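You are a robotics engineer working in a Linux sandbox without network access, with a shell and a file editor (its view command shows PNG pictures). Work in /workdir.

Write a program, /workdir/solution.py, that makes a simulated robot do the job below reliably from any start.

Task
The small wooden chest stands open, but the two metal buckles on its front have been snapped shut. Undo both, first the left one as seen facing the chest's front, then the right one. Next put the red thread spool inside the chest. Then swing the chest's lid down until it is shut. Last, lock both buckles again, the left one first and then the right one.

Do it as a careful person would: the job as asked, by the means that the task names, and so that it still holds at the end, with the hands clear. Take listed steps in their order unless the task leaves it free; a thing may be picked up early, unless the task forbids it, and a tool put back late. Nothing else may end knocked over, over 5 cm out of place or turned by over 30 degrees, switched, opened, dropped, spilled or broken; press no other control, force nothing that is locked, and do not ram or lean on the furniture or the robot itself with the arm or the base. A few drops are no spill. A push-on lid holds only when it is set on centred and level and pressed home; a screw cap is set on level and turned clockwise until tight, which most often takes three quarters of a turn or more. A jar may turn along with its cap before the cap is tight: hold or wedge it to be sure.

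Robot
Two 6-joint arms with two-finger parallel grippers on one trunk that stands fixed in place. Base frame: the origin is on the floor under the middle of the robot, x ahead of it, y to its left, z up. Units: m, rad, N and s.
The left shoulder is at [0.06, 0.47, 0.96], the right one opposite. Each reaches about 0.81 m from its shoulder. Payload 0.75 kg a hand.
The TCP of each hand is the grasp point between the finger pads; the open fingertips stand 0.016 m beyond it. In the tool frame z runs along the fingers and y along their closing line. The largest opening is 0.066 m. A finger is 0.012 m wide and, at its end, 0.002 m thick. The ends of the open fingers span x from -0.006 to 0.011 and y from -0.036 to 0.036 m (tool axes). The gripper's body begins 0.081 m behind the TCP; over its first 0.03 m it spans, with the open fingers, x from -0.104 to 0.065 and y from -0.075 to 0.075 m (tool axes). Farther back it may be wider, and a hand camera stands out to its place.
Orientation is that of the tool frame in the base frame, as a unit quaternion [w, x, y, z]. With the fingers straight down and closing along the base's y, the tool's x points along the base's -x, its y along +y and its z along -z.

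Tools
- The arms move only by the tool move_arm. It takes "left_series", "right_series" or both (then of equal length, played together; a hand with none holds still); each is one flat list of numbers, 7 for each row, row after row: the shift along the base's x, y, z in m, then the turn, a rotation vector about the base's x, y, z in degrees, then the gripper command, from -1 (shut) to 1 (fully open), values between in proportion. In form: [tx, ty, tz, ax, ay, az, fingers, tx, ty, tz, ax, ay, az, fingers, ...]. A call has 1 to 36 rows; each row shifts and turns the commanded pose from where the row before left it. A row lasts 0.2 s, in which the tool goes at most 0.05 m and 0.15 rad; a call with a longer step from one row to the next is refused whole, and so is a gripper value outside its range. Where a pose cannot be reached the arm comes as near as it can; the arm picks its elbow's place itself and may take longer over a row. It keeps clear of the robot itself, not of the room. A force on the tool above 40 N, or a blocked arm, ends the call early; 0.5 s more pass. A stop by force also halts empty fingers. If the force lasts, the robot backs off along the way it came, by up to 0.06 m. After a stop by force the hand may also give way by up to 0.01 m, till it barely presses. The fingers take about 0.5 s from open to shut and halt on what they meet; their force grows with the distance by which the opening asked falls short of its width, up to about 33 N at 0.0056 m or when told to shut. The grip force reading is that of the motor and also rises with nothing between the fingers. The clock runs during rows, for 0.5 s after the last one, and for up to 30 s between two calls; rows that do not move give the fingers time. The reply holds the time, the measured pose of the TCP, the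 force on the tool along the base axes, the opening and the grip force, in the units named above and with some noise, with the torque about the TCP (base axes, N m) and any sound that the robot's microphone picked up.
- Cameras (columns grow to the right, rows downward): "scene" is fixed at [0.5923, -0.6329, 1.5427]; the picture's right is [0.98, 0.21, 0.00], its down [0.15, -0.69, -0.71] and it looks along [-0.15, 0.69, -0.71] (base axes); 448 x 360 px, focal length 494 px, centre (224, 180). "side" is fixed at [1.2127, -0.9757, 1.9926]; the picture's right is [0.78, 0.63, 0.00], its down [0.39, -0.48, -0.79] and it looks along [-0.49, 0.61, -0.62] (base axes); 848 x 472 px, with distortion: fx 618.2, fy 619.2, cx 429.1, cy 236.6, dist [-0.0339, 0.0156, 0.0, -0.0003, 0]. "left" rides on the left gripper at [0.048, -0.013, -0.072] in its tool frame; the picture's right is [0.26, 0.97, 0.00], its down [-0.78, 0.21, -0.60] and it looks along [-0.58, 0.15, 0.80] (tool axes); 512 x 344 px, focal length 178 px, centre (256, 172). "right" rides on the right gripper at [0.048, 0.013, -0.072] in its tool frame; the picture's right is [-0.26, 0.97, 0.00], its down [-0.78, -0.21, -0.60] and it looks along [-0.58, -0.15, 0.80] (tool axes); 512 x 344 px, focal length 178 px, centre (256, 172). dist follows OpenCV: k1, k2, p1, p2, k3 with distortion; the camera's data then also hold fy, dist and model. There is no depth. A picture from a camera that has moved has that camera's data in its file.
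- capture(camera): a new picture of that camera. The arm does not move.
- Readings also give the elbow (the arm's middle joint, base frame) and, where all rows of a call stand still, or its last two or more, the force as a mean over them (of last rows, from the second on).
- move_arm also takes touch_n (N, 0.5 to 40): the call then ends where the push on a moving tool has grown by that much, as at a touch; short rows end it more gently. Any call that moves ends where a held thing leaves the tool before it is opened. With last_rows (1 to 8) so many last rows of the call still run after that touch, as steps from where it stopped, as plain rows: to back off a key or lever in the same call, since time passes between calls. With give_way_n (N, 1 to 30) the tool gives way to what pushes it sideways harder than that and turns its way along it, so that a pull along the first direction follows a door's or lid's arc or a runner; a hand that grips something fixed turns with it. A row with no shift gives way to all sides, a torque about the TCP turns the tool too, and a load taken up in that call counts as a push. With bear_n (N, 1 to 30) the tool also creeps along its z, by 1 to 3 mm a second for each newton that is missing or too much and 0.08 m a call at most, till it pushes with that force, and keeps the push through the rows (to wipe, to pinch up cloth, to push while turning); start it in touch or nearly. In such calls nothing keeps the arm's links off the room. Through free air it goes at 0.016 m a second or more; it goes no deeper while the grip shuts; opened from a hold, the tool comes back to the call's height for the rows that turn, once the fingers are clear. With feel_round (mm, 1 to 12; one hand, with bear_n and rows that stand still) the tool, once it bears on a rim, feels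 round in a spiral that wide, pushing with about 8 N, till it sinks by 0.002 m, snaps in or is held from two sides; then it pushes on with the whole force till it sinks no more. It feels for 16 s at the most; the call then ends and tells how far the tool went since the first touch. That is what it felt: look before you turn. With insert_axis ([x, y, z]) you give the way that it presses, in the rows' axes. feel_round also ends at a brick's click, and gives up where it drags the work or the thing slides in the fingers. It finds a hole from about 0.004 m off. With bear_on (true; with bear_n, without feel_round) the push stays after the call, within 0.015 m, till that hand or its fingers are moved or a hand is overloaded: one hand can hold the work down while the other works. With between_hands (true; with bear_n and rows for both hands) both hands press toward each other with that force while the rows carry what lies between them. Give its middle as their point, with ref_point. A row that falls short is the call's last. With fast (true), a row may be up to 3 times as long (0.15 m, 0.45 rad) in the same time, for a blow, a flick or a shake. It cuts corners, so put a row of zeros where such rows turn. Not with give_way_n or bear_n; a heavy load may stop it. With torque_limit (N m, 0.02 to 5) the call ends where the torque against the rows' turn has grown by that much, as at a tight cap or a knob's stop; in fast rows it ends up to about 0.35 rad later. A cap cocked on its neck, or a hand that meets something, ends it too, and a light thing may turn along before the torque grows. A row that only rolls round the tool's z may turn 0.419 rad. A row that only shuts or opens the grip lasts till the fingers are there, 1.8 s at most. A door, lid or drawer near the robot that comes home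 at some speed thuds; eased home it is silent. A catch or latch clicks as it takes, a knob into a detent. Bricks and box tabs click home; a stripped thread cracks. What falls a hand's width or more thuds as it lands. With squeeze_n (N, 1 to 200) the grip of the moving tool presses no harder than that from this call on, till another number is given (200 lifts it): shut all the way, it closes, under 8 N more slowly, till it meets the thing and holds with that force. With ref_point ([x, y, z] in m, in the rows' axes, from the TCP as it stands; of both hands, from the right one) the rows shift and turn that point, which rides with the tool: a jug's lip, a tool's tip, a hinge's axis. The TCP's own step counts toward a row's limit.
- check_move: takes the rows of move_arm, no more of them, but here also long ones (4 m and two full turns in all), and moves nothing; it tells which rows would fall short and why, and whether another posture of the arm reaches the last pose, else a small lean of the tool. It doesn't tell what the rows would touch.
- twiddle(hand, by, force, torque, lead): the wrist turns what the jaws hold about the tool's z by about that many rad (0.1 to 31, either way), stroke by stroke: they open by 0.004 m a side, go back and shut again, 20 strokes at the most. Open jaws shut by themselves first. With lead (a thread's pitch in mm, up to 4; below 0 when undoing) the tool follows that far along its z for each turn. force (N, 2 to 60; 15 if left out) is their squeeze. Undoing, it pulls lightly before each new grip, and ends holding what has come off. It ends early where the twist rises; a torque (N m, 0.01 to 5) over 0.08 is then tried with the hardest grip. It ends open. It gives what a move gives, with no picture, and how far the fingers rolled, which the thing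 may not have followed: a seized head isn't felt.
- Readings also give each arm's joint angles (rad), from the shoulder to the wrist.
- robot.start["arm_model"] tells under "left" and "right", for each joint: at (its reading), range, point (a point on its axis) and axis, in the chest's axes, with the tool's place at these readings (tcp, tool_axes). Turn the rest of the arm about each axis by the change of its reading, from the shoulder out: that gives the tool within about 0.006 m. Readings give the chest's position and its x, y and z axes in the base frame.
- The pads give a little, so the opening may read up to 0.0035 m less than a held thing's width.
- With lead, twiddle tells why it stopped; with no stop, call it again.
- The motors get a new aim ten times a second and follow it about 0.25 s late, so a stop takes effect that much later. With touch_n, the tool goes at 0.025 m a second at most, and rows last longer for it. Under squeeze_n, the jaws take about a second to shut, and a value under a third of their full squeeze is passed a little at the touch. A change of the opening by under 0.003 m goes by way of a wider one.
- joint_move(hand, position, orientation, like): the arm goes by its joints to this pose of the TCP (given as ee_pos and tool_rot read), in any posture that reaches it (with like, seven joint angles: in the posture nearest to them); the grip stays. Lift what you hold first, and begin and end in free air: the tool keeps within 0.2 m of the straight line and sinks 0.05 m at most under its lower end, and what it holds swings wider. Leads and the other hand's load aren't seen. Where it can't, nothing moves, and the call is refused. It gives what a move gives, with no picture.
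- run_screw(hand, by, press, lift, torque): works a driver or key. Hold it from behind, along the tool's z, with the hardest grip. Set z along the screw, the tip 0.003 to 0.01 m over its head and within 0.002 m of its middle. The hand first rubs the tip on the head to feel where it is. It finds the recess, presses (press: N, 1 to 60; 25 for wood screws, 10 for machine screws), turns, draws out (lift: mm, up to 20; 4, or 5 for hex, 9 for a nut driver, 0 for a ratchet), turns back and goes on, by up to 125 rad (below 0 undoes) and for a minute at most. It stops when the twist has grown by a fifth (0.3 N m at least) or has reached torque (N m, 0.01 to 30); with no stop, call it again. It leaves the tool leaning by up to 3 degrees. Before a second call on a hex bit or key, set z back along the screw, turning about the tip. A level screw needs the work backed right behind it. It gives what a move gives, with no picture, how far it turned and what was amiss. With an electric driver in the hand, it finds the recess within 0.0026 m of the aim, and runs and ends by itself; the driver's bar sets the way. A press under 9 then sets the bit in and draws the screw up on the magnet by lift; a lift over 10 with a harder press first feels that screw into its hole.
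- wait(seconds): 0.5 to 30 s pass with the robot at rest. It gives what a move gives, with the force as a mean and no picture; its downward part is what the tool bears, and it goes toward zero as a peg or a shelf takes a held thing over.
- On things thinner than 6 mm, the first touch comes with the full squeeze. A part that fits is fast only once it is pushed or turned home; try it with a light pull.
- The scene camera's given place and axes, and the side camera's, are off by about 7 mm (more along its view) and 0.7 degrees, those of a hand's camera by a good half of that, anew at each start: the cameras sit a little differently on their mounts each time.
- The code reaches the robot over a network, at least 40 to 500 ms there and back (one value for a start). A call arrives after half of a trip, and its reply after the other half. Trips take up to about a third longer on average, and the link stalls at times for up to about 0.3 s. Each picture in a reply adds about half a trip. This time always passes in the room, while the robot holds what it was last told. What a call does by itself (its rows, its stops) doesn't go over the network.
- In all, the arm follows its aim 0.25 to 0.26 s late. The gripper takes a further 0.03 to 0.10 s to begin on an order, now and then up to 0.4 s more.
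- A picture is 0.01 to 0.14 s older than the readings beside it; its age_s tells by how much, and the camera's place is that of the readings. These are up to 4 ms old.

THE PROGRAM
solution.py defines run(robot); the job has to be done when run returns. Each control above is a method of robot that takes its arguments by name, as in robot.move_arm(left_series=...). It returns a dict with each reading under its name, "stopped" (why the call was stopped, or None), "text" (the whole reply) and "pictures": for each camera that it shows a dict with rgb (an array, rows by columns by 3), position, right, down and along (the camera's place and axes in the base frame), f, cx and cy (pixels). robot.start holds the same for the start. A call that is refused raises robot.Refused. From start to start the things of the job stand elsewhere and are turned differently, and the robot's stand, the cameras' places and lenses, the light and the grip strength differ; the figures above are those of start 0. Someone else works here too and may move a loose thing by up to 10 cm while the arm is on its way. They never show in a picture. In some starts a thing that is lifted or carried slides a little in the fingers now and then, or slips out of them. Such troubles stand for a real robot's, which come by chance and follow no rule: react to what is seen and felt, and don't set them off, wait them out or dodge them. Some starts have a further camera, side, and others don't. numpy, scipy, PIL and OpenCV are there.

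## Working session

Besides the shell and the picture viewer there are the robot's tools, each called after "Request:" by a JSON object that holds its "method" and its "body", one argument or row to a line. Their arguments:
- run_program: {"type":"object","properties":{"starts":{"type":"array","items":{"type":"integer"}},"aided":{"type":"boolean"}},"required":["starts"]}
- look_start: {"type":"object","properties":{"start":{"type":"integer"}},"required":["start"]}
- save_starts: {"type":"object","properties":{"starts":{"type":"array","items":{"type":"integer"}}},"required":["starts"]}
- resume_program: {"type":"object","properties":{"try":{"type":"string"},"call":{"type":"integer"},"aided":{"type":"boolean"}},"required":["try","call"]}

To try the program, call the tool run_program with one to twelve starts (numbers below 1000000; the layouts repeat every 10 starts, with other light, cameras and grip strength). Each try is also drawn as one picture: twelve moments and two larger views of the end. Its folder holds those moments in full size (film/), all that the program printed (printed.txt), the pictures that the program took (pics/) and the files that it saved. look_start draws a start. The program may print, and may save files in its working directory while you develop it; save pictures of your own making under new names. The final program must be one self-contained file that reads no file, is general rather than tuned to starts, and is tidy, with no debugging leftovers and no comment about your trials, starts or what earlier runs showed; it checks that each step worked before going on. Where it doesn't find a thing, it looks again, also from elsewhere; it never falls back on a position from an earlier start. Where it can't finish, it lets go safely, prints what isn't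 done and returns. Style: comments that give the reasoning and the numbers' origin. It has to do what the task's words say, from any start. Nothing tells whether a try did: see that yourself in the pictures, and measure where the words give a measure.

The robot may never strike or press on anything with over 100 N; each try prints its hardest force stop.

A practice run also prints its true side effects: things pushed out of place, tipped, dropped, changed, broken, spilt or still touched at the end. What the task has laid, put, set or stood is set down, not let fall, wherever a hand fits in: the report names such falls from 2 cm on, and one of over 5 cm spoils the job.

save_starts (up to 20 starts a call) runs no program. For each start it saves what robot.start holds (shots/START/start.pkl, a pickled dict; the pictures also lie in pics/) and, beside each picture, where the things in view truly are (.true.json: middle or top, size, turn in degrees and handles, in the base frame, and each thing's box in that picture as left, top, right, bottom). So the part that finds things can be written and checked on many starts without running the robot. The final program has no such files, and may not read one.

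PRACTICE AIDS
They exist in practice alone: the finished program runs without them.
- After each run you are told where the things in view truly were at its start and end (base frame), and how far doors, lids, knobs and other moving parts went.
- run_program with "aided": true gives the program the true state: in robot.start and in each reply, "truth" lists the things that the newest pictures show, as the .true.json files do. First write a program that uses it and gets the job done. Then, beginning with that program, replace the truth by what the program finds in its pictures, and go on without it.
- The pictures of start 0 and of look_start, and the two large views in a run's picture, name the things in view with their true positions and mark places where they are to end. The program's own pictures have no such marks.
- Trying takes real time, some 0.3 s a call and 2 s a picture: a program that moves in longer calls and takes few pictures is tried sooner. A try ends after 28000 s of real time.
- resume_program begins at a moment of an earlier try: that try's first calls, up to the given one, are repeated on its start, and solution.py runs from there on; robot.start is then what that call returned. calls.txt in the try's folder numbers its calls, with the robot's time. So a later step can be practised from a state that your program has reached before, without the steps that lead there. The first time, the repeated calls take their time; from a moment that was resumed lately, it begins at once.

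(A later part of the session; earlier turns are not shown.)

```bash
cd /workdir; ls; ls src dev; cat dev/mk.sh; cat src/10_head.py src/20_arm.py
```

```text
__pycache__
dev
pics
runs
shots
solution.py
src
start0
dev:
a2.py
a3.py
arm1.py
base.py
dbg.py
dbg_old.py
dry.py
e1.py
e2.py
e3.py
e4.py
e5.py
e6.py
e7.py
e8.py
e9.py
f1.pkl
f1.py
f2.pkl
f2.py
f3.pkl
f3.py
g1.py
g2.py
kin.py
lib0.py
mk.sh
mont.py
src_old
t1.py
trk.py
v1.py
v10.py
v2.py
v3.py
v4.py
v5.py
v6.py
v7.py
v8.py
v9.py
vis0.py
z1.py
z2.py
z3.py
z4.py
z5.py
z6.py
z7.py
z8.py

src:
10_head.py
20_arm.py
30_vision.py
32_search.py
40_world.py
50_buckles.py
60_spool.py
70_lid.py
80_job.py
#!/bin/bash
# mk.sh [dbg]: build solution.py, with the logging layer if asked
cd /workdir; cat src/[0-8]*.py ${1:+dev/dbg.py} ${2:+dev/$2} > solution.py; python3 -m py_compile solution.py && date
"""Undo a chest's two buckles, put the red spool in, shut the lid, lock up again.

The arm's readings are off by millimetres and degrees, while a buckle is only
20 mm long. So everything is planned in the chest's own frame, and the hand
cameras measure where the fingers truly are in it, by fitting the chest's edges
and the fingers' edges to each picture.

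Chest frame: origin on the table under the chest's middle, u to the right as
seen facing its front, v towards its back, w up. Lengths are in metres.
"""
import cv2
import numpy as np
from scipy.ndimage import binary_dilation
from scipy.spatial.transform import Rotation

# The chest's measures come from fitting its edges in pictures from many sides.
HALF_U, HALF_V, RIM, WALL = 0.181, 0.087, 0.147, 0.008
LID_HEIGHT, LID_OPEN = 0.033, 95.0
LID_HINGE = np.array([0.0, 0.088, RIM])
BAND_U, BAND_THICK = 0.1535, 0.0015     # inner edge of the leather corner bands
BUCKLE_U = {"left": -0.1665, "right": 0.1665}
BUCKLE_V, BUCKLE_W = -0.093, 0.066      # the buckles' hinge
BUCKLE_LENGTH = 0.020                   # from the hinge to the outer bar
LOOP_WIDTH = 0.0365                     # the opening with a loop's side wires pinched
LOCKED, UNDONE = 170.0, 0.0             # degrees up from hanging straight down
BOX_TOP = 0.109                         # the closed box that fills the chest's right third
SPOOL_RADIUS, SPOOL_HALF = 0.014, 0.0215
THREAD_RADIUS, THREAD_HALF = 0.0125, 0.018
UP = np.array([0.0, 0.0, 1.0])
TABLE_Z = 0.76                          # first guess, refined with the chest's pose

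# Tool frame: the middle of the fingertips' end edge, and the widest opening.
TIP = np.array([0.0026, 0.0, 0.016])
MAX_GAP = 0.066
FULL_SQUEEZE = 200      # lifts the limit on the grip

# Postures to start the search for joint angles from.
HOME_POSTURE = np.array([0.0, -0.34, 1.58, 0.0, 1.9, 0.0])
ELBOW_BENT = np.array([0.4, 0.3, 2.2, -0.4, -1.0, 0.3])     # wrist tipped up, for a level hand


class Failed(Exception):
    """A step can't be finished; the text says why."""


class OutOfReach(Failed):
    """The arm has no posture for a pose."""


def unit(v):
    return np.asarray(v, float) / np.linalg.norm(v)


def turn(vector):
    """Rotation matrix of a rotation vector."""
    return cv2.Rodrigues(np.asarray(vector, float))[0]


def turn_between(start, end):
    """Rotation vector that takes one orientation to another."""
    return Rotation.from_matrix(end @ start.T).as_rotvec()


def about_u(degrees):
    return turn([np.radians(degrees), 0, 0])


def about_w(degrees):
    return turn([0, 0, np.radians(degrees)])


def tool_axes(pitch, yaw=0.0, roll=0.0):
    """Fingers along v and closing along u, then dipped, swung and rolled (degrees)."""
    level = np.array([[0.0, -1, 0], [0, 0, 1], [-1, 0, 0]])
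    return about_w(yaw) @ about_u(-pitch) @ level @ about_w(roll)


def shifted(pose, delta):
    """A pose moved by a shift (3 numbers) and a rotation vector (3 numbers)."""
    return pose[0] + delta[:3], turn(delta[3:]) @ pose[1]


def pose_change(start, end):
    return np.r_[end[0] - start[0], turn_between(start[1], end[1])]


def on_lid(points, angle):
    """Where points of the shut lid are when it stands open by angle degrees."""
    return (np.asarray(points, float) - LID_HINGE) @ about_u(-angle).T + LID_HINGE


def over_chest(point):
    return bool(abs(point[0]) < HALF_U and abs(point[1]) < HALF_V)


# ---------------------------------------------------------------- the arms

class Arm:
    """One arm in its own readings: its kinematics, and its joints' friction."""

    JOINTS = [0, 1, 3, 4, 5, 6]     # the third of the seven readings is no joint
    # A joint sticks while reading minus command is within a band (rad). The
    # shoulder's and elbow's bands are wide and offset by gravity. These are
    # typical edges, for a rising and a falling angle, measured in free moves.
    BAND = np.array([[-3, 2, 0, -4, -6, -4], [3, 44, 22, 3, 6, 4]]) * 1e-3

    def __init__(self, robot, hand):
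        self.hand = hand
        model = robot.start["arm_model"][hand]
        trunk = np.array(robot.start["chest position"])
        self.at = np.array(model["at"])[self.JOINTS]
        self.limits = np.array(model["range"])[self.JOINTS]
        self.points = np.array(model["point"])[self.JOINTS] + trunk
        self.axes = np.array([unit(model["axis"][j]) for j in self.JOINTS])
        self.tcp = np.array(model["tcp"]) + trunk
        self.tcp_axes = Rotation.from_matrix(np.array(model["tool_axes"]).T).as_matrix()
        self.band, self.grip = self.BAND, 1.0
        self.read(robot.start)
        self.halt()

    def forward(self, q, jacobian=False):
        """Pose of the TCP at these joint angles."""
        axes, shift, joints = np.eye(3), np.zeros(3), []
        for point, axis, angle in zip(self.points, self.axes, q - self.at):
            joints.append((axes @ point + shift, axes @ axis))
            step = turn(axis * angle)
            shift = shift + axes @ (point - step @ point)
            axes = axes @ step
        pose = axes @ self.tcp + shift, axes @ self.tcp_axes
        if not jacobian:
            return pose
        points, directions = np.array(joints).transpose(1, 0, 2)
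        return pose, np.vstack([np.cross(directions, pose[0] - points).T, directions.T])

    def inverse(self, pose, q):
        """Joint angles near q for a pose, with room left for the friction's lead."""
        low, high = self.limits[:, 0] + 0.05, self.limits[:, 1] - 0.05
        low[2] = 0.42       # the elbow is straight at 0.2 rad, and weak close to that
        for _ in range(80):
            now, jac = self.forward(q, jacobian=True)
            error = pose_change(now, pose)
            if np.linalg.norm(error) < 3e-5:
                return q
            step = jac.T @ np.linalg.solve(jac @ jac.T + 2e-5 * np.eye(6), error)
            q = np.clip(q + step * min(1.0, 0.2 / np.abs(step).max()), low, high)
        raise OutOfReach(f"the {self.hand} arm can't reach {np.round(pose[0], 3)}")

    def read(self, reply):
        self.gap = reply[self.hand + "_finger_gap"]
        # The angles are rounded to 1 mrad; the TCP's reading is finer and refines them.
        q = np.array(reply[self.hand + "_joint angles"])[self.JOINTS]
        pose, jac = self.forward(q, jacobian=True)
        miss = np.array(reply[self.hand + "_ee_pos"]) - pose[0]
        self.q = q + jac[:3].T @ np.linalg.solve(jac[:3] @ jac[:3].T + 3e-3 * np.eye(3), miss)

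    def halt(self):
        """After a stop, the robot commands the pose that it measures."""
        self.command, self.lag = self.forward(self.q), np.zeros(6)

    def commands(self, postures):
        """Poses to command so that the joints pass these postures in spite of friction."""
        self.goal, self.travel, commands = self.q, np.zeros(6), []
        for posture in postures:
            step, self.goal = posture - self.goal, posture
            self.travel = np.where(step * self.travel >= 0, self.travel + step, step)
            self.lag = np.select([self.travel > 0.0015, self.travel < -0.0015], self.band, self.lag)
            commands.append(self.forward(posture - self.lag))
        return commands

    def learn_friction(self):
        """What a move through free air fell short by is friction, so the band is refined."""
        miss = np.where(np.abs(self.travel) > 0.002, np.clip(self.q - self.goal, -0.015, 0.015), 0)
        band = self.band + miss * np.where([self.travel > 0, self.travel < 0], 0.5, 0.15)
        self.band = np.clip(band, self.BAND - 0.025, self.BAND + 0.025)


class Body:
    """The robot's controls, with both arms kept up to date by every reply."""

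    def __init__(self, robot):
        self.robot = robot
        self.arms = {hand: Arm(robot, hand) for hand in ("left", "right")}

    def call(self, control, **arguments):
        try:
            reply = getattr(self.robot, control)(**arguments)
        except self.robot.Refused as refusal:
            raise Failed(f"{control} was refused: {refusal}") from refusal
        for arm in self.arms.values():
            arm.read(reply)
        return reply

    def play(self, rows, **options):
        """Play a list of rows for each hand that moves; False if the robot stopped early."""
        for first in range(0, max(map(len, rows.values())), 36):
            series = {hand + "_series": np.ravel(own[first:first + 36]).tolist()
                      for hand, own in rows.items()}
            if self.call("move_arm", **series, **options)["stopped"]:
                for hand in rows:
                    self.arms[hand].halt()
                return False
        return True

    def follow(self, postures, **options):
        """Take each hand that moves through its list of postures, all in step."""
        arms = [self.arms[hand] for hand in postures]
        rows = {hand: [] for hand in postures}
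        for targets in zip(*[arm.commands(postures[arm.hand]) for arm in arms]):
            changes = np.array([pose_change(arm.command, t) for arm, t in zip(arms, targets)])
            # A row may go 0.05 m and 0.15 rad.
            sizes = np.linalg.norm(changes.reshape(-1, 2, 3), axis=2) / [0.049, 0.148]
            count = int(sizes.max()) + 1
            for arm, step, target in zip(arms, changes / count, targets):
                rows[arm.hand] += [[*step[:3], *np.degrees(step[3:]), arm.grip]] * count
                arm.command = target
        return self.play(rows, **options)

    def aim_fingers(self, hand, gap):
        """Let the fingers go to this opening during the next move."""
        self.arms[hand].grip = 2 * gap / MAX_GAP - 1

    def grip(self, hand, gap, **options):
        """Take the fingers to this opening now, and return the one that they reach."""
        self.aim_fingers(hand, gap)
        self.play({hand: [[0, 0, 0, 0, 0, 0, self.arms[hand].grip]] * 2}, **options)
        return self.arms[hand].gap

    def jump(self, hand, q):
        """Go to a posture through free air; this also makes the command known exactly."""
        arm = self.arms[hand]
        position, axes = arm.forward(q)
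        reply = self.call("joint_move", hand=hand, position=position.tolist(),
                          orientation=np.roll(Rotation.from_matrix(axes).as_quat(), 1).tolist(),
                          like=np.insert(q, 2, 0).tolist())
        if reply["stopped"]:
            arm.halt()
            raise Failed(reply["stopped"])
        arm.command, arm.lag = (position, axes), arm.q - q
```

```bash
cd /workdir; cat src/30_vision.py src/32_search.py
```

```text
# ---------------------------------------------------------------- fitting edges

class Picture:
    """A camera's picture. Poses given to it are (place, axes) of the camera."""

    def __init__(self, data):
        self.rgb = data["rgb"]
        self.smooth = cv2.GaussianBlur(self.rgb.astype(np.float32), (0, 0), 0.6)
        self.focal = np.array([data["f"], data.get("fy", data["f"])])
        self.centre = np.array([data["cx"], data["cy"]]) - 0.5
        self.dist = np.array(data["dist"]) if data.get("dist") is not None else np.zeros(5)
        axes = np.c_[data["right"], data["down"], data["along"]]
        self.given = np.array(data["position"]), Rotation.from_matrix(axes).as_matrix()
        self.covered = np.zeros(self.rgb.shape[:2], np.uint8)

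    def project(self, pose, points):
        """Pixels of points; those behind the camera land far outside the picture."""
        local = (np.asarray(points, float) - pose[0]) @ pose[1]
        plane = local[..., :2] / np.maximum(local[..., 2:], 0.004)
        if self.dist.any():
            r2 = np.minimum((plane ** 2).sum(-1, keepdims=True), 1.5)
            plane = plane * (1 + self.dist[0] * r2 + self.dist[1] * r2 ** 2)
        return plane * self.focal + self.centre + 1e4 * (local[..., 2:] < 0.004)

    def ray(self, pose, pixel):
        plane = (np.asarray(pixel, float) - self.centre) / self.focal
        r2 = plane @ plane
        return pose[1] @ unit([*plane / (1 + self.dist[0] * r2 + self.dist[1] * r2 ** 2), 1])

    def shows(self, pixels):
        """Which pixels are in the picture and not covered."""
        size = np.array(self.covered.shape[::-1])
        x, y = np.moveaxis(np.clip(np.round(pixels), 0, size - 1).astype(int), -1, 0)
        return ((pixels > 2) & (pixels < size - 3)).all(-1) & (self.covered[y, x] == 0)

    def cover(self, pose, points, margin=3):
        """Leave out the part of the picture in which a convex body is seen."""
        hull = cv2.convexHull(self.project(pose, points).astype(np.int32))
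        cv2.fillConvexPoly(self.covered, hull, 1)
        cv2.polylines(self.covered, [hull], True, 1, 2 * margin)


ANY_SIDE = (0, 0, 0)


class Shape:
    """Straight edges (start, end, way to the brighter side), and blocks that hide them."""

    def __init__(self, edges, blocks=()):
        self.edges = np.array(edges, float)
        self.blocks = blocks        # (lowest corner, highest corner, lid angle)

    def hidden(self, eye, points):
        hidden = np.zeros(points.shape[:-1], bool)
        for low, high, angle in self.blocks:
            start = on_lid(eye, -angle)
            way = on_lid(points, -angle) - start + 1e-9
            # Blocks are taken 0.8 mm smaller, so that they don't hide their own edges.
            a, b = (np.add(low, 8e-4) - start) / way, (np.add(high, -8e-4) - start) / way
            enter, leave = np.minimum(a, b).max(-1), np.maximum(a, b).min(-1)
            hidden |= (enter < leave) & (enter < 1) & (leave > 0)
        return hidden

    def pieces(self, picture, pose, length):
        """The edges' visible parts, cut into pieces about length pixels long."""
        along = np.linspace(0, 1, 150)[:, None]
        points = self.edges[:, None, 0] * (1 - along) + self.edges[:, None, 1] * along
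        pixels = picture.project(pose, points)
        visible = picture.shows(pixels) & ~self.hidden(pose[0], points)
        pieces = []
        for edge, pts, pix, seen in zip(self.edges, points, pixels, visible):
            bounds = np.flatnonzero(np.diff(np.r_[0, seen, 0])).reshape(-1, 2)
            for first, last in bounds:
                run = np.linalg.norm(pix[first:last] - pix[first], axis=1)
                count = int(run[-1] / length + 0.55)
                cuts = first + np.searchsorted(run, np.linspace(0, run[-1] - 1e-6, count + 1))
                pieces += [(pts[a], pts[b], edge[2]) for a, b in zip(cuts, cuts[1:]) if b > a]
        return np.array(pieces).reshape(-1, 3, 3)


def chest_shape(lid):
    """The chest with its lid at this angle; None leaves the lid out."""
    a, b, band = HALF_U, HALF_V, HALF_V + BAND_THICK
    edges = [((-0.15, -b, 0), (0.15, -b, 0), (0, -1, -1))]
    for s in (-1, 1):
        edges += [((s * 0.156, -band, 0), (s * 0.177, -band, 0), (0, -1, -1)),
                  ((s * a, -band + 7e-4, 0), (s * a, -band + 7e-4, 0.06), ANY_SIDE),
                  ((s * BAND_U, -band, 0.002), (s * BAND_U, -band, 0.06), ANY_SIDE),
                  ((s * a, -b, 0.102), (s * a, -b, RIM), ANY_SIDE),
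                  ((s * a, -b, 0), (s * a, b, 0), (s, 0, -1)),
                  ((s * a, b, 0), (s * a, b, RIM), ANY_SIDE),
                  ((s * a, -b, RIM), (s * a, b, RIM), ANY_SIDE)]
    edges.append(((-0.15, -b, RIM), (0.15, -b, RIM), ANY_SIDE))
    i, j = a - WALL, b - WALL
    blocks = [((-a, -b, 0), (a, -j, RIM), 0), ((-a, j, 0), (a, b, RIM), 0),
              ((-a, -b, 0), (-i, b, RIM), 0), ((i, -b, 0), (a, b, RIM), 0),
              ((-a, -b, 0), (a, b, 0.02), 0)]
    # The rim's top catches more light than the walls inside.
    edges += [((-i, -j, RIM), (i, -j, RIM), (0, -1, 0)), ((-i, j, RIM), (i, j, RIM), (0, 1, 1))]
    edges += [((s * i, -j, RIM), (s * i, j, RIM), (s, 0, 0)) for s in (-1, 1)]
    if lid is not None:
        top = RIM + LID_HEIGHT
        own = [((-0.15, -b, top), (0.15, -b, top), ANY_SIDE),
               ((-0.15, b, top), (0.15, b, top), ANY_SIDE)]
        for s in (-1, 1):
            own += [((s * a, -b, top), (s * a, b, top), ANY_SIDE),
                    ((s * a, -b, RIM), (s * a, -b, top), ANY_SIDE)]
        if lid > 5:
            # The hanging straps hide the front half of the lid's side walls.
            own += [((-0.15, -b, RIM), (0.15, -b, RIM), ANY_SIDE),
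                    ((-0.15, -j, RIM), (0.15, -j, RIM), (0, -1, 0))]
            for s in (-1, 1):
                own += [((s * a, 0.01, RIM), (s * a, b, RIM), ANY_SIDE),
                        ((s * i, 0.01, RIM), (s * i, j, RIM), (s, 0, 0))]
        edges += [(*on_lid([p, q], lid), about_u(-lid) @ side) for p, q, side in own]
        blocks += [((-a, -b, RIM), (a, -j, top), lid), ((-a, j, RIM), (a, b, top), lid),
                   ((-a, -b, RIM), (-i, b, top), lid), ((i, -b, RIM), (a, b, top), lid),
                   ((-a, -b, top - WALL), (a, b, top), lid)]
    return Shape(edges, blocks)


def on_finger(points, side, gap):
    """Tool-frame places of points given in mm on one finger (y outwards from its pad)."""
    return (np.array(points) / 1000 + [0, gap / 2, 0]) * [1, side, 1]


def finger_shape(gap):
    """The fingers' edges that a hand camera sees, triangulated over several openings."""
    outline = [((7.0, 0, 16.2), (-2.0, 0, 16.8), ANY_SIDE),        # the tip's end
               ((-2.4, 0, 17.0), (-23.0, 5.8, -40), ANY_SIDE),     # far edge
               ((7.2, 4.0, 16.0), (14.4, 20.0, -20), ANY_SIDE),    # near, outer edge
               ((1.3, 1.8, -0.5), (-17.7, 7.1, -53), (-1, 0, 0)),  # rim of the window
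               ((1.3, 1.8, -0.5), (3.2, 3.9, -14), (1, 0, 0))]
    return Shape([(*on_finger([p, q], side, gap), bright)
                  for side in (-1, 1) for p, q, bright in outline])


def cover_fingers(picture, mount, gap):
    blade = [(7.6, 0, 16.5), (-2.4, 0, 17), (7.4, 4, 16.5), (19, 28, -42), (17, 4, -38),
             (-33, 7, -62), (0, 7, -62)]
    root = [(x, y, z) for y in (5, 34)
            for x, z in ((16, -38), (23, -46), (24, -54), (16, -70), (-30, -70), (-26, -50))]
    for side in (-1, 1):
        for part in (blade, root):
            picture.cover(mount, on_finger(part, side, gap))


class Profiles:
    """Contrast across each piece of edge, out to reach pixels on both sides."""

    def __init__(self, picture, pose, pieces, reach):
        self.picture, self.pose, self.ends = picture, pose, pieces[:, :2]
        a, b = picture.project(pose, self.ends).transpose(1, 0, 2)
        self.middle = (a + b) / 2
        self.normal = (b - a)[:, ::-1] * [-1, 1] / np.linalg.norm(b - a, axis=1)[:, None]
        steps = np.arange(-reach - 1, reach + 1.01, 0.5)
        line = a[:, None] + np.linspace(0, 1, 12)[:, None] * (b - a)[:, None]
        grid = line[:, :, None] + steps[:, None] * self.normal[:, None, None]
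        grid = grid.reshape(-1, len(steps), 2).astype(np.float32)
        colour = cv2.remap(picture.smooth, grid, None, cv2.INTER_LINEAR,
                           borderMode=cv2.BORDER_REPLICATE)
        colour = colour.reshape(len(a), 12, len(steps), 3).mean(1)
        change = colour[:, 2:] - colour[:, :-2]
        centre = self.ends.mean(1)
        bright = picture.project(pose, centre + pieces[:, 2] * 1e-3) - picture.project(pose, centre)
        wrong_way = change.mean(2) * (bright * self.normal).sum(1)[:, None] < 0
        self.offsets = steps[1:-1]
        self.slope = np.where(wrong_way, 0, np.sqrt((change ** 2).mean(2)))
        # Relative to the brightness around, so that light and shade don't matter.
        self.contrast = self.slope / (cv2.blur(colour.mean(2), (9, 1))[:, 1:-1] + 15)

    def expected(self, pose):
        """How far each piece would lie along its normal with the camera at pose."""
        return ((self.picture.project(pose, self.ends).mean(1) - self.middle) * self.normal).sum(1)

    def jacobian(self):
        return np.array([self.expected(shifted(self.pose, d)) / 1e-5 for d in np.eye(6) * 1e-5]).T

    def peaks(self):
        """Offset and weight (0 to 1) of each piece's four clearest edges."""
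        s = self.slope
        height = np.where((s[:, 1:-1] > s[:, :-2]) & (s[:, 1:-1] >= s[:, 2:]),
                          self.contrast[:, 1:-1], 0)
        best, row = np.argsort(-height, axis=1)[:, :4], np.arange(len(s))[:, None]
        a, b, c = s[row, best], s[row, best + 1], s[row, best + 2]
        offset = self.offsets[best + 1] + 0.25 * (a - c) / np.minimum(a - 2 * b + c, -1e-6)
        return np.where(height[row, best] > 0, offset, 0), edge_weight(height[row, best])


def edge_weight(contrast):
    """Wood grain stays under a contrast of about 0.06; true edges are above it."""
    return contrast ** 2 / (contrast ** 2 + 0.06 ** 2)


def rough_pose(picture, shape, pose, spread):
    """The most promising change of pose, by a random search within the spread."""
    pieces = shape.pieces(picture, pose, 18)
    if len(pieces) < 8:
        return np.zeros(6)
    profiles = Profiles(picture, pose, pieces, 45)
    worth = cv2.GaussianBlur(edge_weight(0.75 * profiles.contrast), (25, 1), 3.5)
    scale, random = np.linalg.cholesky(spread), np.random.default_rng(0)
    effect = profiles.jacobian() @ scale
    tries = np.r_[np.zeros((1, 6)), random.normal(size=(6000, 6))]
    for shrink in 0.35 * 0.7 ** np.arange(6):
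        place = np.round((tries @ effect.T - profiles.offsets[0]) * 2).astype(int)
        value = worth[np.arange(len(pieces)), np.clip(place, 0, worth.shape[1] - 1)].mean(1)
        best = tries[np.argsort(0.002 * (tries ** 2).sum(1) - value)[:100]]
        tries = np.r_[best, np.repeat(best, 30, 0) + random.normal(size=(3000, 6)) * shrink]
    return scale @ best[0]


def refine_pose(picture, shape, pose, spread, delta):
    """Robust fit of the edges, from pose changed by delta and with spread as its prior.

    Returns the change, its covariance, and the share of the edges that was found.
    """
    prior = np.linalg.inv(spread)
    for reach, sigma in ((7, 3.0), (4, 1.5), (3, 0.8)):
        now = shifted(pose, delta)
        pieces = shape.pieces(picture, now, 12)
        if len(pieces) < 12:
            return np.zeros(6), spread, 0.0
        profiles = Profiles(picture, now, pieces, reach)
        (offsets, weights), jac = profiles.peaks(), profiles.jacobian()
        for _ in range(8):
            misses = offsets - profiles.expected(shifted(pose, delta))[:, None]
            fits = weights * np.exp(-0.5 * (misses / sigma) ** 2)
            pick = np.arange(len(fits)), fits.argmax(1)
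            weighted = jac.T * fits[pick] / sigma ** 2
            information = weighted @ jac + prior
            delta = delta + np.linalg.solve(information, weighted @ misses[pick] - prior @ delta)
    return delta, np.linalg.inv(information), fits[pick].mean()


def fit_pose(picture, shape, pose, spread):
    """The better of the fits from the expected pose and from a search around it."""
    prior = np.linalg.inv(spread)
    fits = [refine_pose(picture, shape, pose, spread, start)
            for start in (np.zeros(6), rough_pose(picture, shape, pose, spread))]
    return max(fits, key=lambda fit: fit[2] - 0.002 * fit[0] @ prior @ fit[0])


# ---------------------------------------------------------------- finding things

def in_frame(pose, frame):
    """A base-frame pose as seen from a chest that stands at (x, y, z, yaw)."""
    axes = turn([0, 0, frame[3]])
    return (pose[0] - frame[:3]) @ axes, axes.T @ pose[1]


def edge_maps(picture):
    """How much each pixel's surroundings look like an edge, for 8 ways of its normal."""
    dx, dy = (cv2.blur(cv2.Sobel(picture.smooth, -1, *order, scale=1 / 8), (3, 3))
              for order in ((1, 0), (0, 1)))
    brightness = cv2.blur(picture.smooth.mean(2), (5, 5)) + 15
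    across = [np.sqrt(((dx * np.cos(a) + dy * np.sin(a)) ** 2).mean(2)) / brightness
              for a in np.arange(8) * np.pi / 8]
    # Clutter has contrast in all directions, an edge in only one.
    return np.array([cv2.GaussianBlur(edge_weight(np.maximum(a - 1.5 * across[i - 4], 0)), (0, 0), 2)
                     for i, a in enumerate(across)])


def chest_candidates(picture, lid, count=6):
    """The likeliest places (x, y, z, yaw) of the chest anywhere in the arms' reach."""
    maps, shape = edge_maps(picture), chest_shape(lid)
    size = np.array(maps.shape[:0:-1])
    grid = np.mgrid[0.3:0.8:0.014, -0.45:0.45:0.014, TABLE_Z:TABLE_Z + 1].reshape(3, -1).T
    eye, axes = picture.given
    middle = eye + axes[:, 2] * (TABLE_Z + RIM - eye[2]) / axes[2, 2]
    scored = []
    for yaw in np.radians(np.arange(-180, 1, 4)):     # all ways in which its front faces the robot
        # Which edges show, and which way they run, hardly depends on the place.
        view = in_frame(picture.given, np.array([*middle[:2], TABLE_Z, yaw]))
        ends = shape.pieces(picture, view, 14)[:, :2]
        run = np.diff(picture.project(view, ends), axis=1)[:, 0]
        way = np.round(np.arctan2(-run[:, 0], run[:, 1]) * 8 / np.pi).astype(int) % 8
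        pixels = picture.project(picture.given, grid[:, None] + ends.mean(1) @ turn([0, 0, yaw]).T)
        x, y = np.moveaxis(np.clip(np.round(pixels), 0, size - 1).astype(int), -1, 0)
        score = (maps[way, y, x] * picture.shows(pixels)).mean(1)
        scored += [(score[i], np.r_[grid[i], yaw]) for i in np.argsort(-score)[:30]]
    best = []
    for _, frame in sorted(scored, key=lambda entry: -entry[0]):
        if all(np.linalg.norm((frame - other) * [1, 1, 1, 0.2]) > 0.03 for other in best):
            best.append(frame)
    return best[:count]


def on_buckle(side, angle, radius=BUCKLE_LENGTH):
    """A point on the middle line of a buckle's loop that stands at this angle."""
    angle = np.radians(angle)
    return np.array([BUCKLE_U[side], BUCKLE_V - radius * np.sin(angle),
                     BUCKLE_W - radius * np.cos(angle)])


def bar_scores(picture, side, angles):
    """How much each angle's place of the buckle's shiny outer bar looks like it.

    The bar is brighter than what lies 3.5 mm to both sides, over its middle 22 mm.
    """
    scores = []
    for angle in angles:
        middle = on_buckle(side, angle) + 0.0012 * UP      # it shines on its upper side
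        across = unit(np.cross([1, 0, 0], middle - picture.pose[0]))
        points = (middle + np.linspace(-0.011, 0.011, 15)[:, None] * [1, 0, 0]
                  + np.array([-0.0035, 0, 0.0035])[:, None, None] * across)
        pixels = picture.project(picture.pose, points)
        above, on, below = cv2.remap(picture.smooth, pixels.astype(np.float32), None,
                                     cv2.INTER_LINEAR).mean(2)
        ridge = (on - np.maximum(above, below)) / (on + 20)
        scores.append(np.mean(np.where(picture.shows(pixels).all(0), ridge, 0)))
    return np.array(scores)


def lid_scores(picture, angles):
    """For each angle of the lid: the edges that show as they should, less those that don't."""
    scores = []
    for angle in angles:
        pieces = chest_shape(angle).pieces(picture, picture.pose, 14)
        weights = edge_weight(Profiles(picture, picture.pose, pieces, 1).contrast.max(1))
        scores.append(np.sum(weights - 0.45))
    return np.array(scores)


def red_blobs(picture):
    """Masks of the picture's pure red patches; reddish wood has more green than blue."""
    r, g, b = np.moveaxis(picture.smooth, 2, 0)
    red = (np.maximum(g, b) < 0.68 * r) & (np.abs(g - b) < 0.14 * r) & (r > 45)
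    _, labels, stats, _ = cv2.connectedComponentsWithStats(
        (red & (picture.covered == 0)).astype(np.uint8))
    largest = 1 + np.argsort(-stats[1:, cv2.CC_STAT_AREA])[:12]
    # Blur fades a patch's outermost pixels, so they are added again.
    return [binary_dilation(labels == i) & (picture.covered == 0)
            for i in largest if stats[i, cv2.CC_STAT_AREA] >= 12]


def thread_mask(picture, centre, axis):
    """Where the spool's thread would show, with the spool at centre and along axis."""
    side = unit(np.cross(axis, [0.3, 0.5, 0.8]))
    angles = np.linspace(0, 2 * np.pi, 20, endpoint=False)[:, None]
    ring = np.cos(angles) * side + np.sin(angles) * np.cross(axis, side)
    mask = np.zeros_like(picture.covered)

    def draw(radius, ends, value):
        points = np.concatenate([centre + radius * ring + end * axis for end in ends])
        pixels = np.round(picture.project(picture.pose, points) * 8).astype(np.int32)
        cv2.fillConvexPoly(mask, cv2.convexHull(pixels), value, cv2.LINE_8, 3)

    draw(THREAD_RADIUS, (-THREAD_HALF, THREAD_HALF), 1)
    facing = (picture.pose[0] - centre) @ axis
    if abs(facing) > THREAD_HALF:       # the nearer flange hides some of the thread
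        draw(SPOOL_RADIUS, np.sign(facing) * np.array([THREAD_HALF, SPOOL_HALF]), 0)
    return (mask > 0) & (picture.covered == 0)


def overlap(a, b):
    return np.count_nonzero(a & b) / max(np.count_nonzero(a | b), 1)


def spool_on(picture, blob, floor, axis):
    """Centre of a spool that rests on this level and shows as the blob, and how well it does."""
    height = floor + (SPOOL_HALF if axis[2] else SPOOL_RADIUS)

    def beneath(mask):
        moments = cv2.moments(mask.astype(np.uint8))
        ray = picture.ray(picture.pose, np.array([moments["m10"], moments["m01"]]) / moments["m00"])
        return picture.pose[0] + ray * (height - picture.pose[0][2]) / ray[2]

    centre = aim = beneath(blob)
    for _ in range(4):
        mask = thread_mask(picture, centre, axis)
        if not mask.any():
            return centre, 0.0
        centre = centre + aim - beneath(mask)
    return centre, overlap(mask, blob)


def spot_spool(picture):
    """(match, centre, axis) of the best spool in a picture, standing or lying, or None."""
    axes = [UP] + [about_w(a) @ [1, 0, 0] for a in range(0, 180, 15)]
    found = []
    for blob in red_blobs(picture):
        for floor, in_chest in ((0, False), (0.04, True), (BOX_TOP, True)):
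            for axis in axes:
                centre, match = spool_on(picture, blob, floor, axis)
                if over_chest(centre) == in_chest and centre[1] < HALF_V and np.linalg.norm(centre) < 0.45:
                    # Where both fit about as well, standing is the likelier.
                    found.append((match + 0.05 * axis[2], centre, axis))
    best = max(found, key=lambda entry: entry[0], default=None)
    return best if best and best[0] > 0.55 else None
```

```bash
cd /workdir; cat src/40_world.py src/50_buckles.py dev/dbg.py
```

```text
# ---------------------------------------------------------------- where things are

class World(Body):
    """Kalman filter for the chest's pose and for the errors of arms and cameras."""

    CHEST = slice(0, 4)     # x, y, z and yaw in the base frame
    PART = {"right": slice(4, 10), "left": slice(10, 16),       # true minus read joint angles
            "scene": slice(16, 22), "side": slice(22, 28)}      # true minus given camera pose
    # Right fits find 0.65 to 0.9 of the edges; wrong ones mostly under 0.55.
    GOOD_FIT, SURE_FIT = 0.6, 0.73

    def __init__(self, robot):
        super().__init__(robot)
        self.fixed_cameras = [name for name in ("scene", "side") if name in robot.start["pictures"]]
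        self.lid = LID_OPEN
        self.carries_spool = False
        self.state = np.zeros(28)
        # The task's figures: tools are 2 to 6 degrees off, fixed cameras 7 mm and 0.7 degrees.
        joints, camera = [0.015, 0.02, 0.02, 0.03, 0.04, 0.03], [0.008] * 3 + [0.01] * 3
        self.spread = np.diag([0, 0, 0.008, 0] + joints * 2 + camera * 2) ** 2
        self.mounts, self.finger_pictures, self.last_look = {}, {}, {}
        for hand, arm in self.arms.items():
            picture = Picture(robot.start["pictures"][hand])
            position, axes = arm.forward(arm.q)
            self.mounts[hand] = axes.T @ (picture.given[0] - position), axes.T @ picture.given[1]
            self.finger_pictures[hand] = [picture]
            self.last_look[hand] = arm.q
        self.given_mounts = dict(self.mounts)

    def tool(self, hand, state=None):
        """True pose of a hand's TCP in the chest frame."""
        state = self.state if state is None else state
        arm = self.arms[hand]
        return in_frame(arm.forward(arm.q + state[self.PART[hand]]), state[self.CHEST])

    def tip(self, hand):
        """True place of a hand's fingertips, and the tool's axes, in the chest frame."""
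        position, axes = self.tool(hand)
        return position + axes @ TIP, axes

    def camera(self, name, picture, state=None):
        """True pose of a camera in the chest frame."""
        state = self.state if state is None else state
        if name not in self.arms:
            return in_frame(shifted(picture.given, state[self.PART[name]]), state[self.CHEST])
        position, axes = self.tool(name, state)
        return position + axes @ self.mounts[name][0], axes @ self.mounts[name][1]

    def calibrate(self, hand):
        """Find where the camera sits on its hand, from how it sees the open fingers.

        In the mean of several pictures the fingers stay sharp and the rest fades.
        """
        pictures = self.finger_pictures[hand]
        mean = pictures[0]
        mean.smooth = np.mean([cv2.GaussianBlur(p.rgb.astype(np.float32), (0, 0), 0.6)
                               for p in pictures], axis=0)
        given = self.given_mounts[hand]
        delta, _, found = fit_pose(mean, finger_shape(MAX_GAP), given, np.eye(6) * 0.004 ** 2)
        if found > 0.55:
            self.mounts[hand] = shifted(given, delta)

    def capture(self, name):
        picture = Picture(self.call("capture", camera=name)["pictures"][name])
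        if name in self.arms:
            arm, part = self.arms[name], self.PART[name]
            if arm.gap > MAX_GAP - 0.001 and len(self.finger_pictures[name]) < 6:
                self.finger_pictures[name].append(picture)
                self.calibrate(name)
            cover_fingers(picture, self.mounts[name], arm.gap)
            # Play and sag make the joints' errors drift by some mrad as the arm moves.
            drift = 0.0015 + 0.012 * np.minimum(np.abs(arm.q - self.last_look[name]), 0.6)
            self.spread[part, part] += np.diag(drift ** 2)
            self.last_look[name] = arm.q
        picture.pose = self.camera(name, picture)
        return picture

    def doubt(self, distance):
        """The covariance that allows for the chest having been pushed about this far."""
        return self.spread + np.diag(np.r_[distance, distance, 0, 4 * distance, np.zeros(24)]) ** 2

    def fit(self, name, picture, state, spread):
        """Fit the chest in a picture: the share of edges found, the new state and covariance."""
        pose = self.camera(name, picture, state)
        jac = np.zeros((6, len(state)))
        for i in np.r_[self.CHEST, self.PART[name]]:
            nudged = state + 1e-5 * np.eye(len(state))[i]
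            jac[:, i] = pose_change(pose, self.camera(name, picture, nudged)) / 1e-5
        before = jac @ spread @ jac.T + np.diag([2e-4] * 3 + [1e-3] * 3) ** 2
        delta, after, found = fit_pose(picture, chest_shape(self.lid), pose, before)
        gain = spread @ jac.T @ np.linalg.inv(before)
        return found, state + gain @ delta, spread - gain @ (before - after) @ gain.T

    def accept(self, name, picture, fit):
        picture.fits = fit[0] > self.GOOD_FIT
        if picture.fits:
            self.state, self.spread = fit[1:]
        picture.pose = self.camera(name, picture)
        return picture

    def look(self, name):
        """Take a picture and learn from it, if the chest fits in it."""
        picture = self.capture(name)
        fit = self.fit(name, picture, self.state, self.spread)
        if fit[0] < self.SURE_FIT:
            pushed = self.fit(name, picture, self.state, self.doubt(0.012))
            fit = pushed if pushed[0] > fit[0] + 0.05 else fit
        return self.accept(name, picture, fit)

    def locate(self, hand):
        """A look that has to succeed, as the next move depends on it."""
        picture = self.look(hand)
        if not picture.fits:
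            raise Failed(f"the {hand} hand's camera doesn't show the chest where it was")
        return picture

    def search(self, name):
        """Look for the chest anywhere in a fixed camera's picture; True if it is found."""
        picture = self.capture(name)
        lid = 0.0 if self.lid is None else self.lid
        fits = [self.fit(name, picture, np.r_[frame, self.state[4:]], self.doubt(0.015))
                for frame in chest_candidates(picture, lid)]
        return self.accept(name, picture, max(fits, key=lambda fit: fit[0])).fits

    def posture(self, hand, tip, axes, near=None):
        """The joint readings at which the fingertips are at tip, in the chest frame."""
        arm, error = self.arms[hand], self.state[self.PART[hand]]
        near = arm.q if near is None else near
        frame = turn([0, 0, self.state[3]])
        pose = self.state[:3] + frame @ (tip - axes @ TIP), frame @ axes
        return arm.inverse(pose, near + error) - error

    def postures(self, hand, poses):
        """Postures for a row of (tip, axes) poses, each close to the one before."""
        postures = [self.arms[hand].q]
        for pose in poses:
            postures.append(self.posture(hand, *pose, near=postures[-1]))
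        return postures[1:]

    def miss(self, hand, tip):
        return np.linalg.norm(self.tip(hand)[0] - tip)

    def sweep(self, hand, *waypoints, step=0.025, **options):
        """Go straight through (tip, axes) waypoints, in touch or not; False after a stop."""
        start, poses = self.tip(hand), []
        for tip, axes in waypoints:
            change = pose_change(start, (np.array(tip), axes))
            count = int(max(np.linalg.norm(change[:3]) / step, np.linalg.norm(change[3:]) / 0.1)) + 1
            poses += [shifted(start, change * (i + 1) / count) for i in range(count)]
            start = poses[-1]
        return self.follow({hand: self.postures(hand, poses)}, **options)

    def move(self, hand, *waypoints, **options):
        """Go through free air, where friction alone leaves the hand 15 mm off at the most."""
        if not self.sweep(hand, *waypoints, **options) or self.miss(hand, waypoints[-1][0]) > 0.025:
            raise Failed(f"the {hand} hand was held up on its way")
        self.arms[hand].learn_friction()

    def reach(self, hand, pose, tolerance=0.0013, **options):
        """Move through free air to a pose, and make up for what the joints fall short."""
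        for _ in range(4):
            self.move(hand, pose, **options)
            if self.miss(hand, pose[0]) < tolerance:
                break


# ---------------------------------------------------------------- the buckles

# The camera hangs under the fingers and the housing stands over them. Dipped by
# 48 degrees, the one clears the table and the other the rim; the shut lid is
# higher than the rim and asks for 44.
OPEN_PITCH, SHUT_PITCH = 48, 44


def buckle_angle(world, side, axes):
    """A buckle's angle, from two heights: from one, two angles can look alike."""
    angles, scores = np.arange(-2.0, 175), 0
    world.aim_fingers("right", MAX_GAP)
    for height in (0.13, 0.075):
        world.move("right", ((BUCKLE_U[side], -0.138, height), axes), squeeze_n=FULL_SQUEEZE)
        scores = scores + bar_scores(world.locate("right"), side, angles)
    if scores.max() < 0.3:      # the bar scores about 0.5 in each picture, leather under 0.1
        raise Failed(f"the {side} buckle can't be made out")
    return angles[scores.argmax()]


def arc(start, end):
    """Angles from start to end, in steps of about 12 degrees (4 mm at the bar)."""
    return np.linspace(start, end, int(abs(end - start) / 12) + 2)[1:]


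def line_up(world, pose, gap):
    """Stop 15 mm in front of a pose for a last look, then close in on it."""
    world.aim_fingers("right", 0.05)
    world.move("right", (pose[0] + [0, -0.015, 0.005], pose[1]))
    world.locate("right")
    if gap < 0.05:
        world.grip("right", gap)
    world.reach("right", pose, step=0.004)
    if world.miss("right", pose[0]) > 0.005:
        raise Failed("the right hand doesn't get to the buckle")


def pull_loop(world, side, start, end, axes):
    """Pinch a loop by its two side wires and swing it; that works where it lies flat."""
    # The wires are held 16 mm from the hinge, just inside the fingertips' upper corner.
    first = on_buckle(side, start, 0.016) + axes @ [0.0015, 0, 0.003] + [0, 0.001, 0]
    line_up(world, (first, axes), 0.05)
    # A harder grip doesn't let the wires turn in the pads, and shoves the light chest.
    if abs(world.grip("right", 0, squeeze_n=4) - LOOP_WIDTH) < 0.005:
        offset = first - on_buckle(side, start)
        world.sweep("right", *[(on_buckle(side, a) + offset, axes) for a in arc(start, end)])
    world.grip("right", 0.05)


def push_loop(world, side, start, end, axes):
    """Push a loop that stands out by its bar, with the fingertips 13 mm apart."""
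    # Down it goes under the fingers' ends; up on their upper edges, 5 mm from the ends.
    offset = axes @ ([0, 0, -0.002] if end < start else [0.0084, 0, 0.005])
    start += 20 * np.sign(start - end)
    line_up(world, (on_buckle(side, start) + offset, axes), 0.013)
    world.sweep("right", *[(on_buckle(side, a) + offset, axes) for a in arc(start, end)])


def swing_buckle(world, side, goal):
    """Bring a buckle to LOCKED or UNDONE, looking at it after each stroke."""
    axes = tool_axes(OPEN_PITCH if goal == UNDONE else SHUT_PITCH)
    world.move("right", ((BUCKLE_U[side], -0.17, 0.17), axes))
    for _ in range(7):
        angle = buckle_angle(world, side, axes)
        if abs(angle - goal) <= (10 if goal == UNDONE else 5):
            world.move("right", ((BUCKLE_U[side], -0.17, 0.17), axes))
            return
        if goal == UNDONE and angle > 135:
            pull_loop(world, side, angle, 100, axes)
        elif goal == LOCKED and angle < 95:
            pull_loop(world, side, angle, 118, axes)
        else:
            push_loop(world, side, angle, 6 if goal == UNDONE else 172, axes)
        world.spread = world.doubt(0.001)
        world.sweep("right", (world.tip("right")[0] + [0, -0.02, 0.005], axes))
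    raise Failed(f"the {side} buckle doesn't go all the way")




# ---- development aids
import pickle, sys, traceback
np.set_printoptions(precision=1,suppress=True,linewidth=200)
LOG=[]
def _truth(rep):
    t=rep.get('truth') or []
    if isinstance(t,dict): t=t['things']
    return {x['name']:x for x in t}
_call=Body.call
def call(self,control,**a):
    try: r=_call(self,control,**a)
    except Failed as e:
        print('   !!',control,e); raise
    self.last=r; self.ncall=getattr(self,'ncall',0)+1
    odd=[l for l in r['text'].split('\n') if l.strip() and not any(l.startswith(p) for p in ('time_s','left_','right_','chest ','truth'))]
    if control!='capture' and (r['stopped'] or any(len(o)>25 for o in odd)): print('   !',self.ncall,control,sys._getframe(1).f_code.co_name,'t',r['time_s'],str(odd)[:300])
    return r
Body.call=call
def _where():
    f=sys._getframe(2);names=[]
    while f and f.f_code.co_name not in('run','_run'):
        if f.f_code.co_name not in('look','locate','capture','accept'): names.append(f.f_code.co_name)
        f=f.f_back
    return names[0] if names else ''
_capture=World.capture
def capture(self,name):
    p=_capture(self,name);T=_truth(self.last)
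    ang=' '.join(''.join(w[0] for w in k.replace('chest ','').split()).upper()+'=%.0f'%v['now'] for k,v in sorted(T.items()) if 'buckle' in k or k=='chest lid' or 'strap' in k)
    d=dict(pictures=self.last['pictures'],truth=T,pose=p.pose,covered=p.covered,found=0,state=self.state.copy(),mounts=dict(self.mounts),q={h:a.q for h,a in self.arms.items()},gap={h:a.gap for h,a in self.arms.items()},lid=self.lid,tip={h:self.tip(h) for h in self.arms},where=_where())
    LOG.append((str(len(LOG)),d))
    s='%d c%d t%.0f %s %s'%(len(LOG)-1,self.ncall,self.last['time_s'],d['where'],name)
    if name in self.arms: s+=' tip %s gap %.1f'%(self.tip(name)[0]*1000,self.arms[name].gap*1000)
    if 'wooden chest' in T:
        c=T['wooden chest'];s+=' | '+ang+' C(%.3f %.3f %.0f)'%(*c['centre'][:2],c['yaw'])
        if 'thread spool' in T and 'spool' in d['where']: s+=' S%s tilt %s'%(in_frame((np.array(T['thread spool']['centre']),np.eye(3)),np.r_[c['centre'][:2],.76,np.radians(c['yaw'])])[0]*1000,T['thread spool'].get('tilt'))
    print(s);return p
World.capture=capture
_accept=World.accept
def accept(self,name,p,fit):
    before=self.tip(name)[0] if name in self.arms else p.pose[0]
    _accept(self,name,p,fit);d=LOG[-1][1];d.update(pose=p.pose,found=fit[0],state=self.state.copy(),tip={h:self.tip(h) for h in self.arms})
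    print('      fit %.2f'%fit[0],((self.tip(name)[0] if name in self.arms else p.pose[0])-before)*1000);return p
World.accept=accept
def _trace(n):
    f=globals()[n]
    def g(*a,**k):
        r=f(*a,**k);print('  =',n,[x for x in a if isinstance(x,(str,float,int))],r if not isinstance(r,tuple) else [np.round(np.array(x)*1000) for x in r]);return r
    globals()[n]=g
for _n in ('buckle_angle','lid_angle','spot_spool','pull_loop','push_loop','pick_spool'): _trace(_n)
_grip=Body.grip
def grip(self,hand,gap,**o):
    r=_grip(self,hand,gap,**o)
    if gap==0: print('      pinch at',self.tip(hand)[0]*1000,'gap %.1f'%(r*1000))
    return r
Body.grip=grip
_run=run
def run(robot):
    try: _run(robot)
    except Exception: traceback.print_exc(file=sys.stdout)
    finally: pickle.dump(LOG,open('log.pkl','wb'))
```

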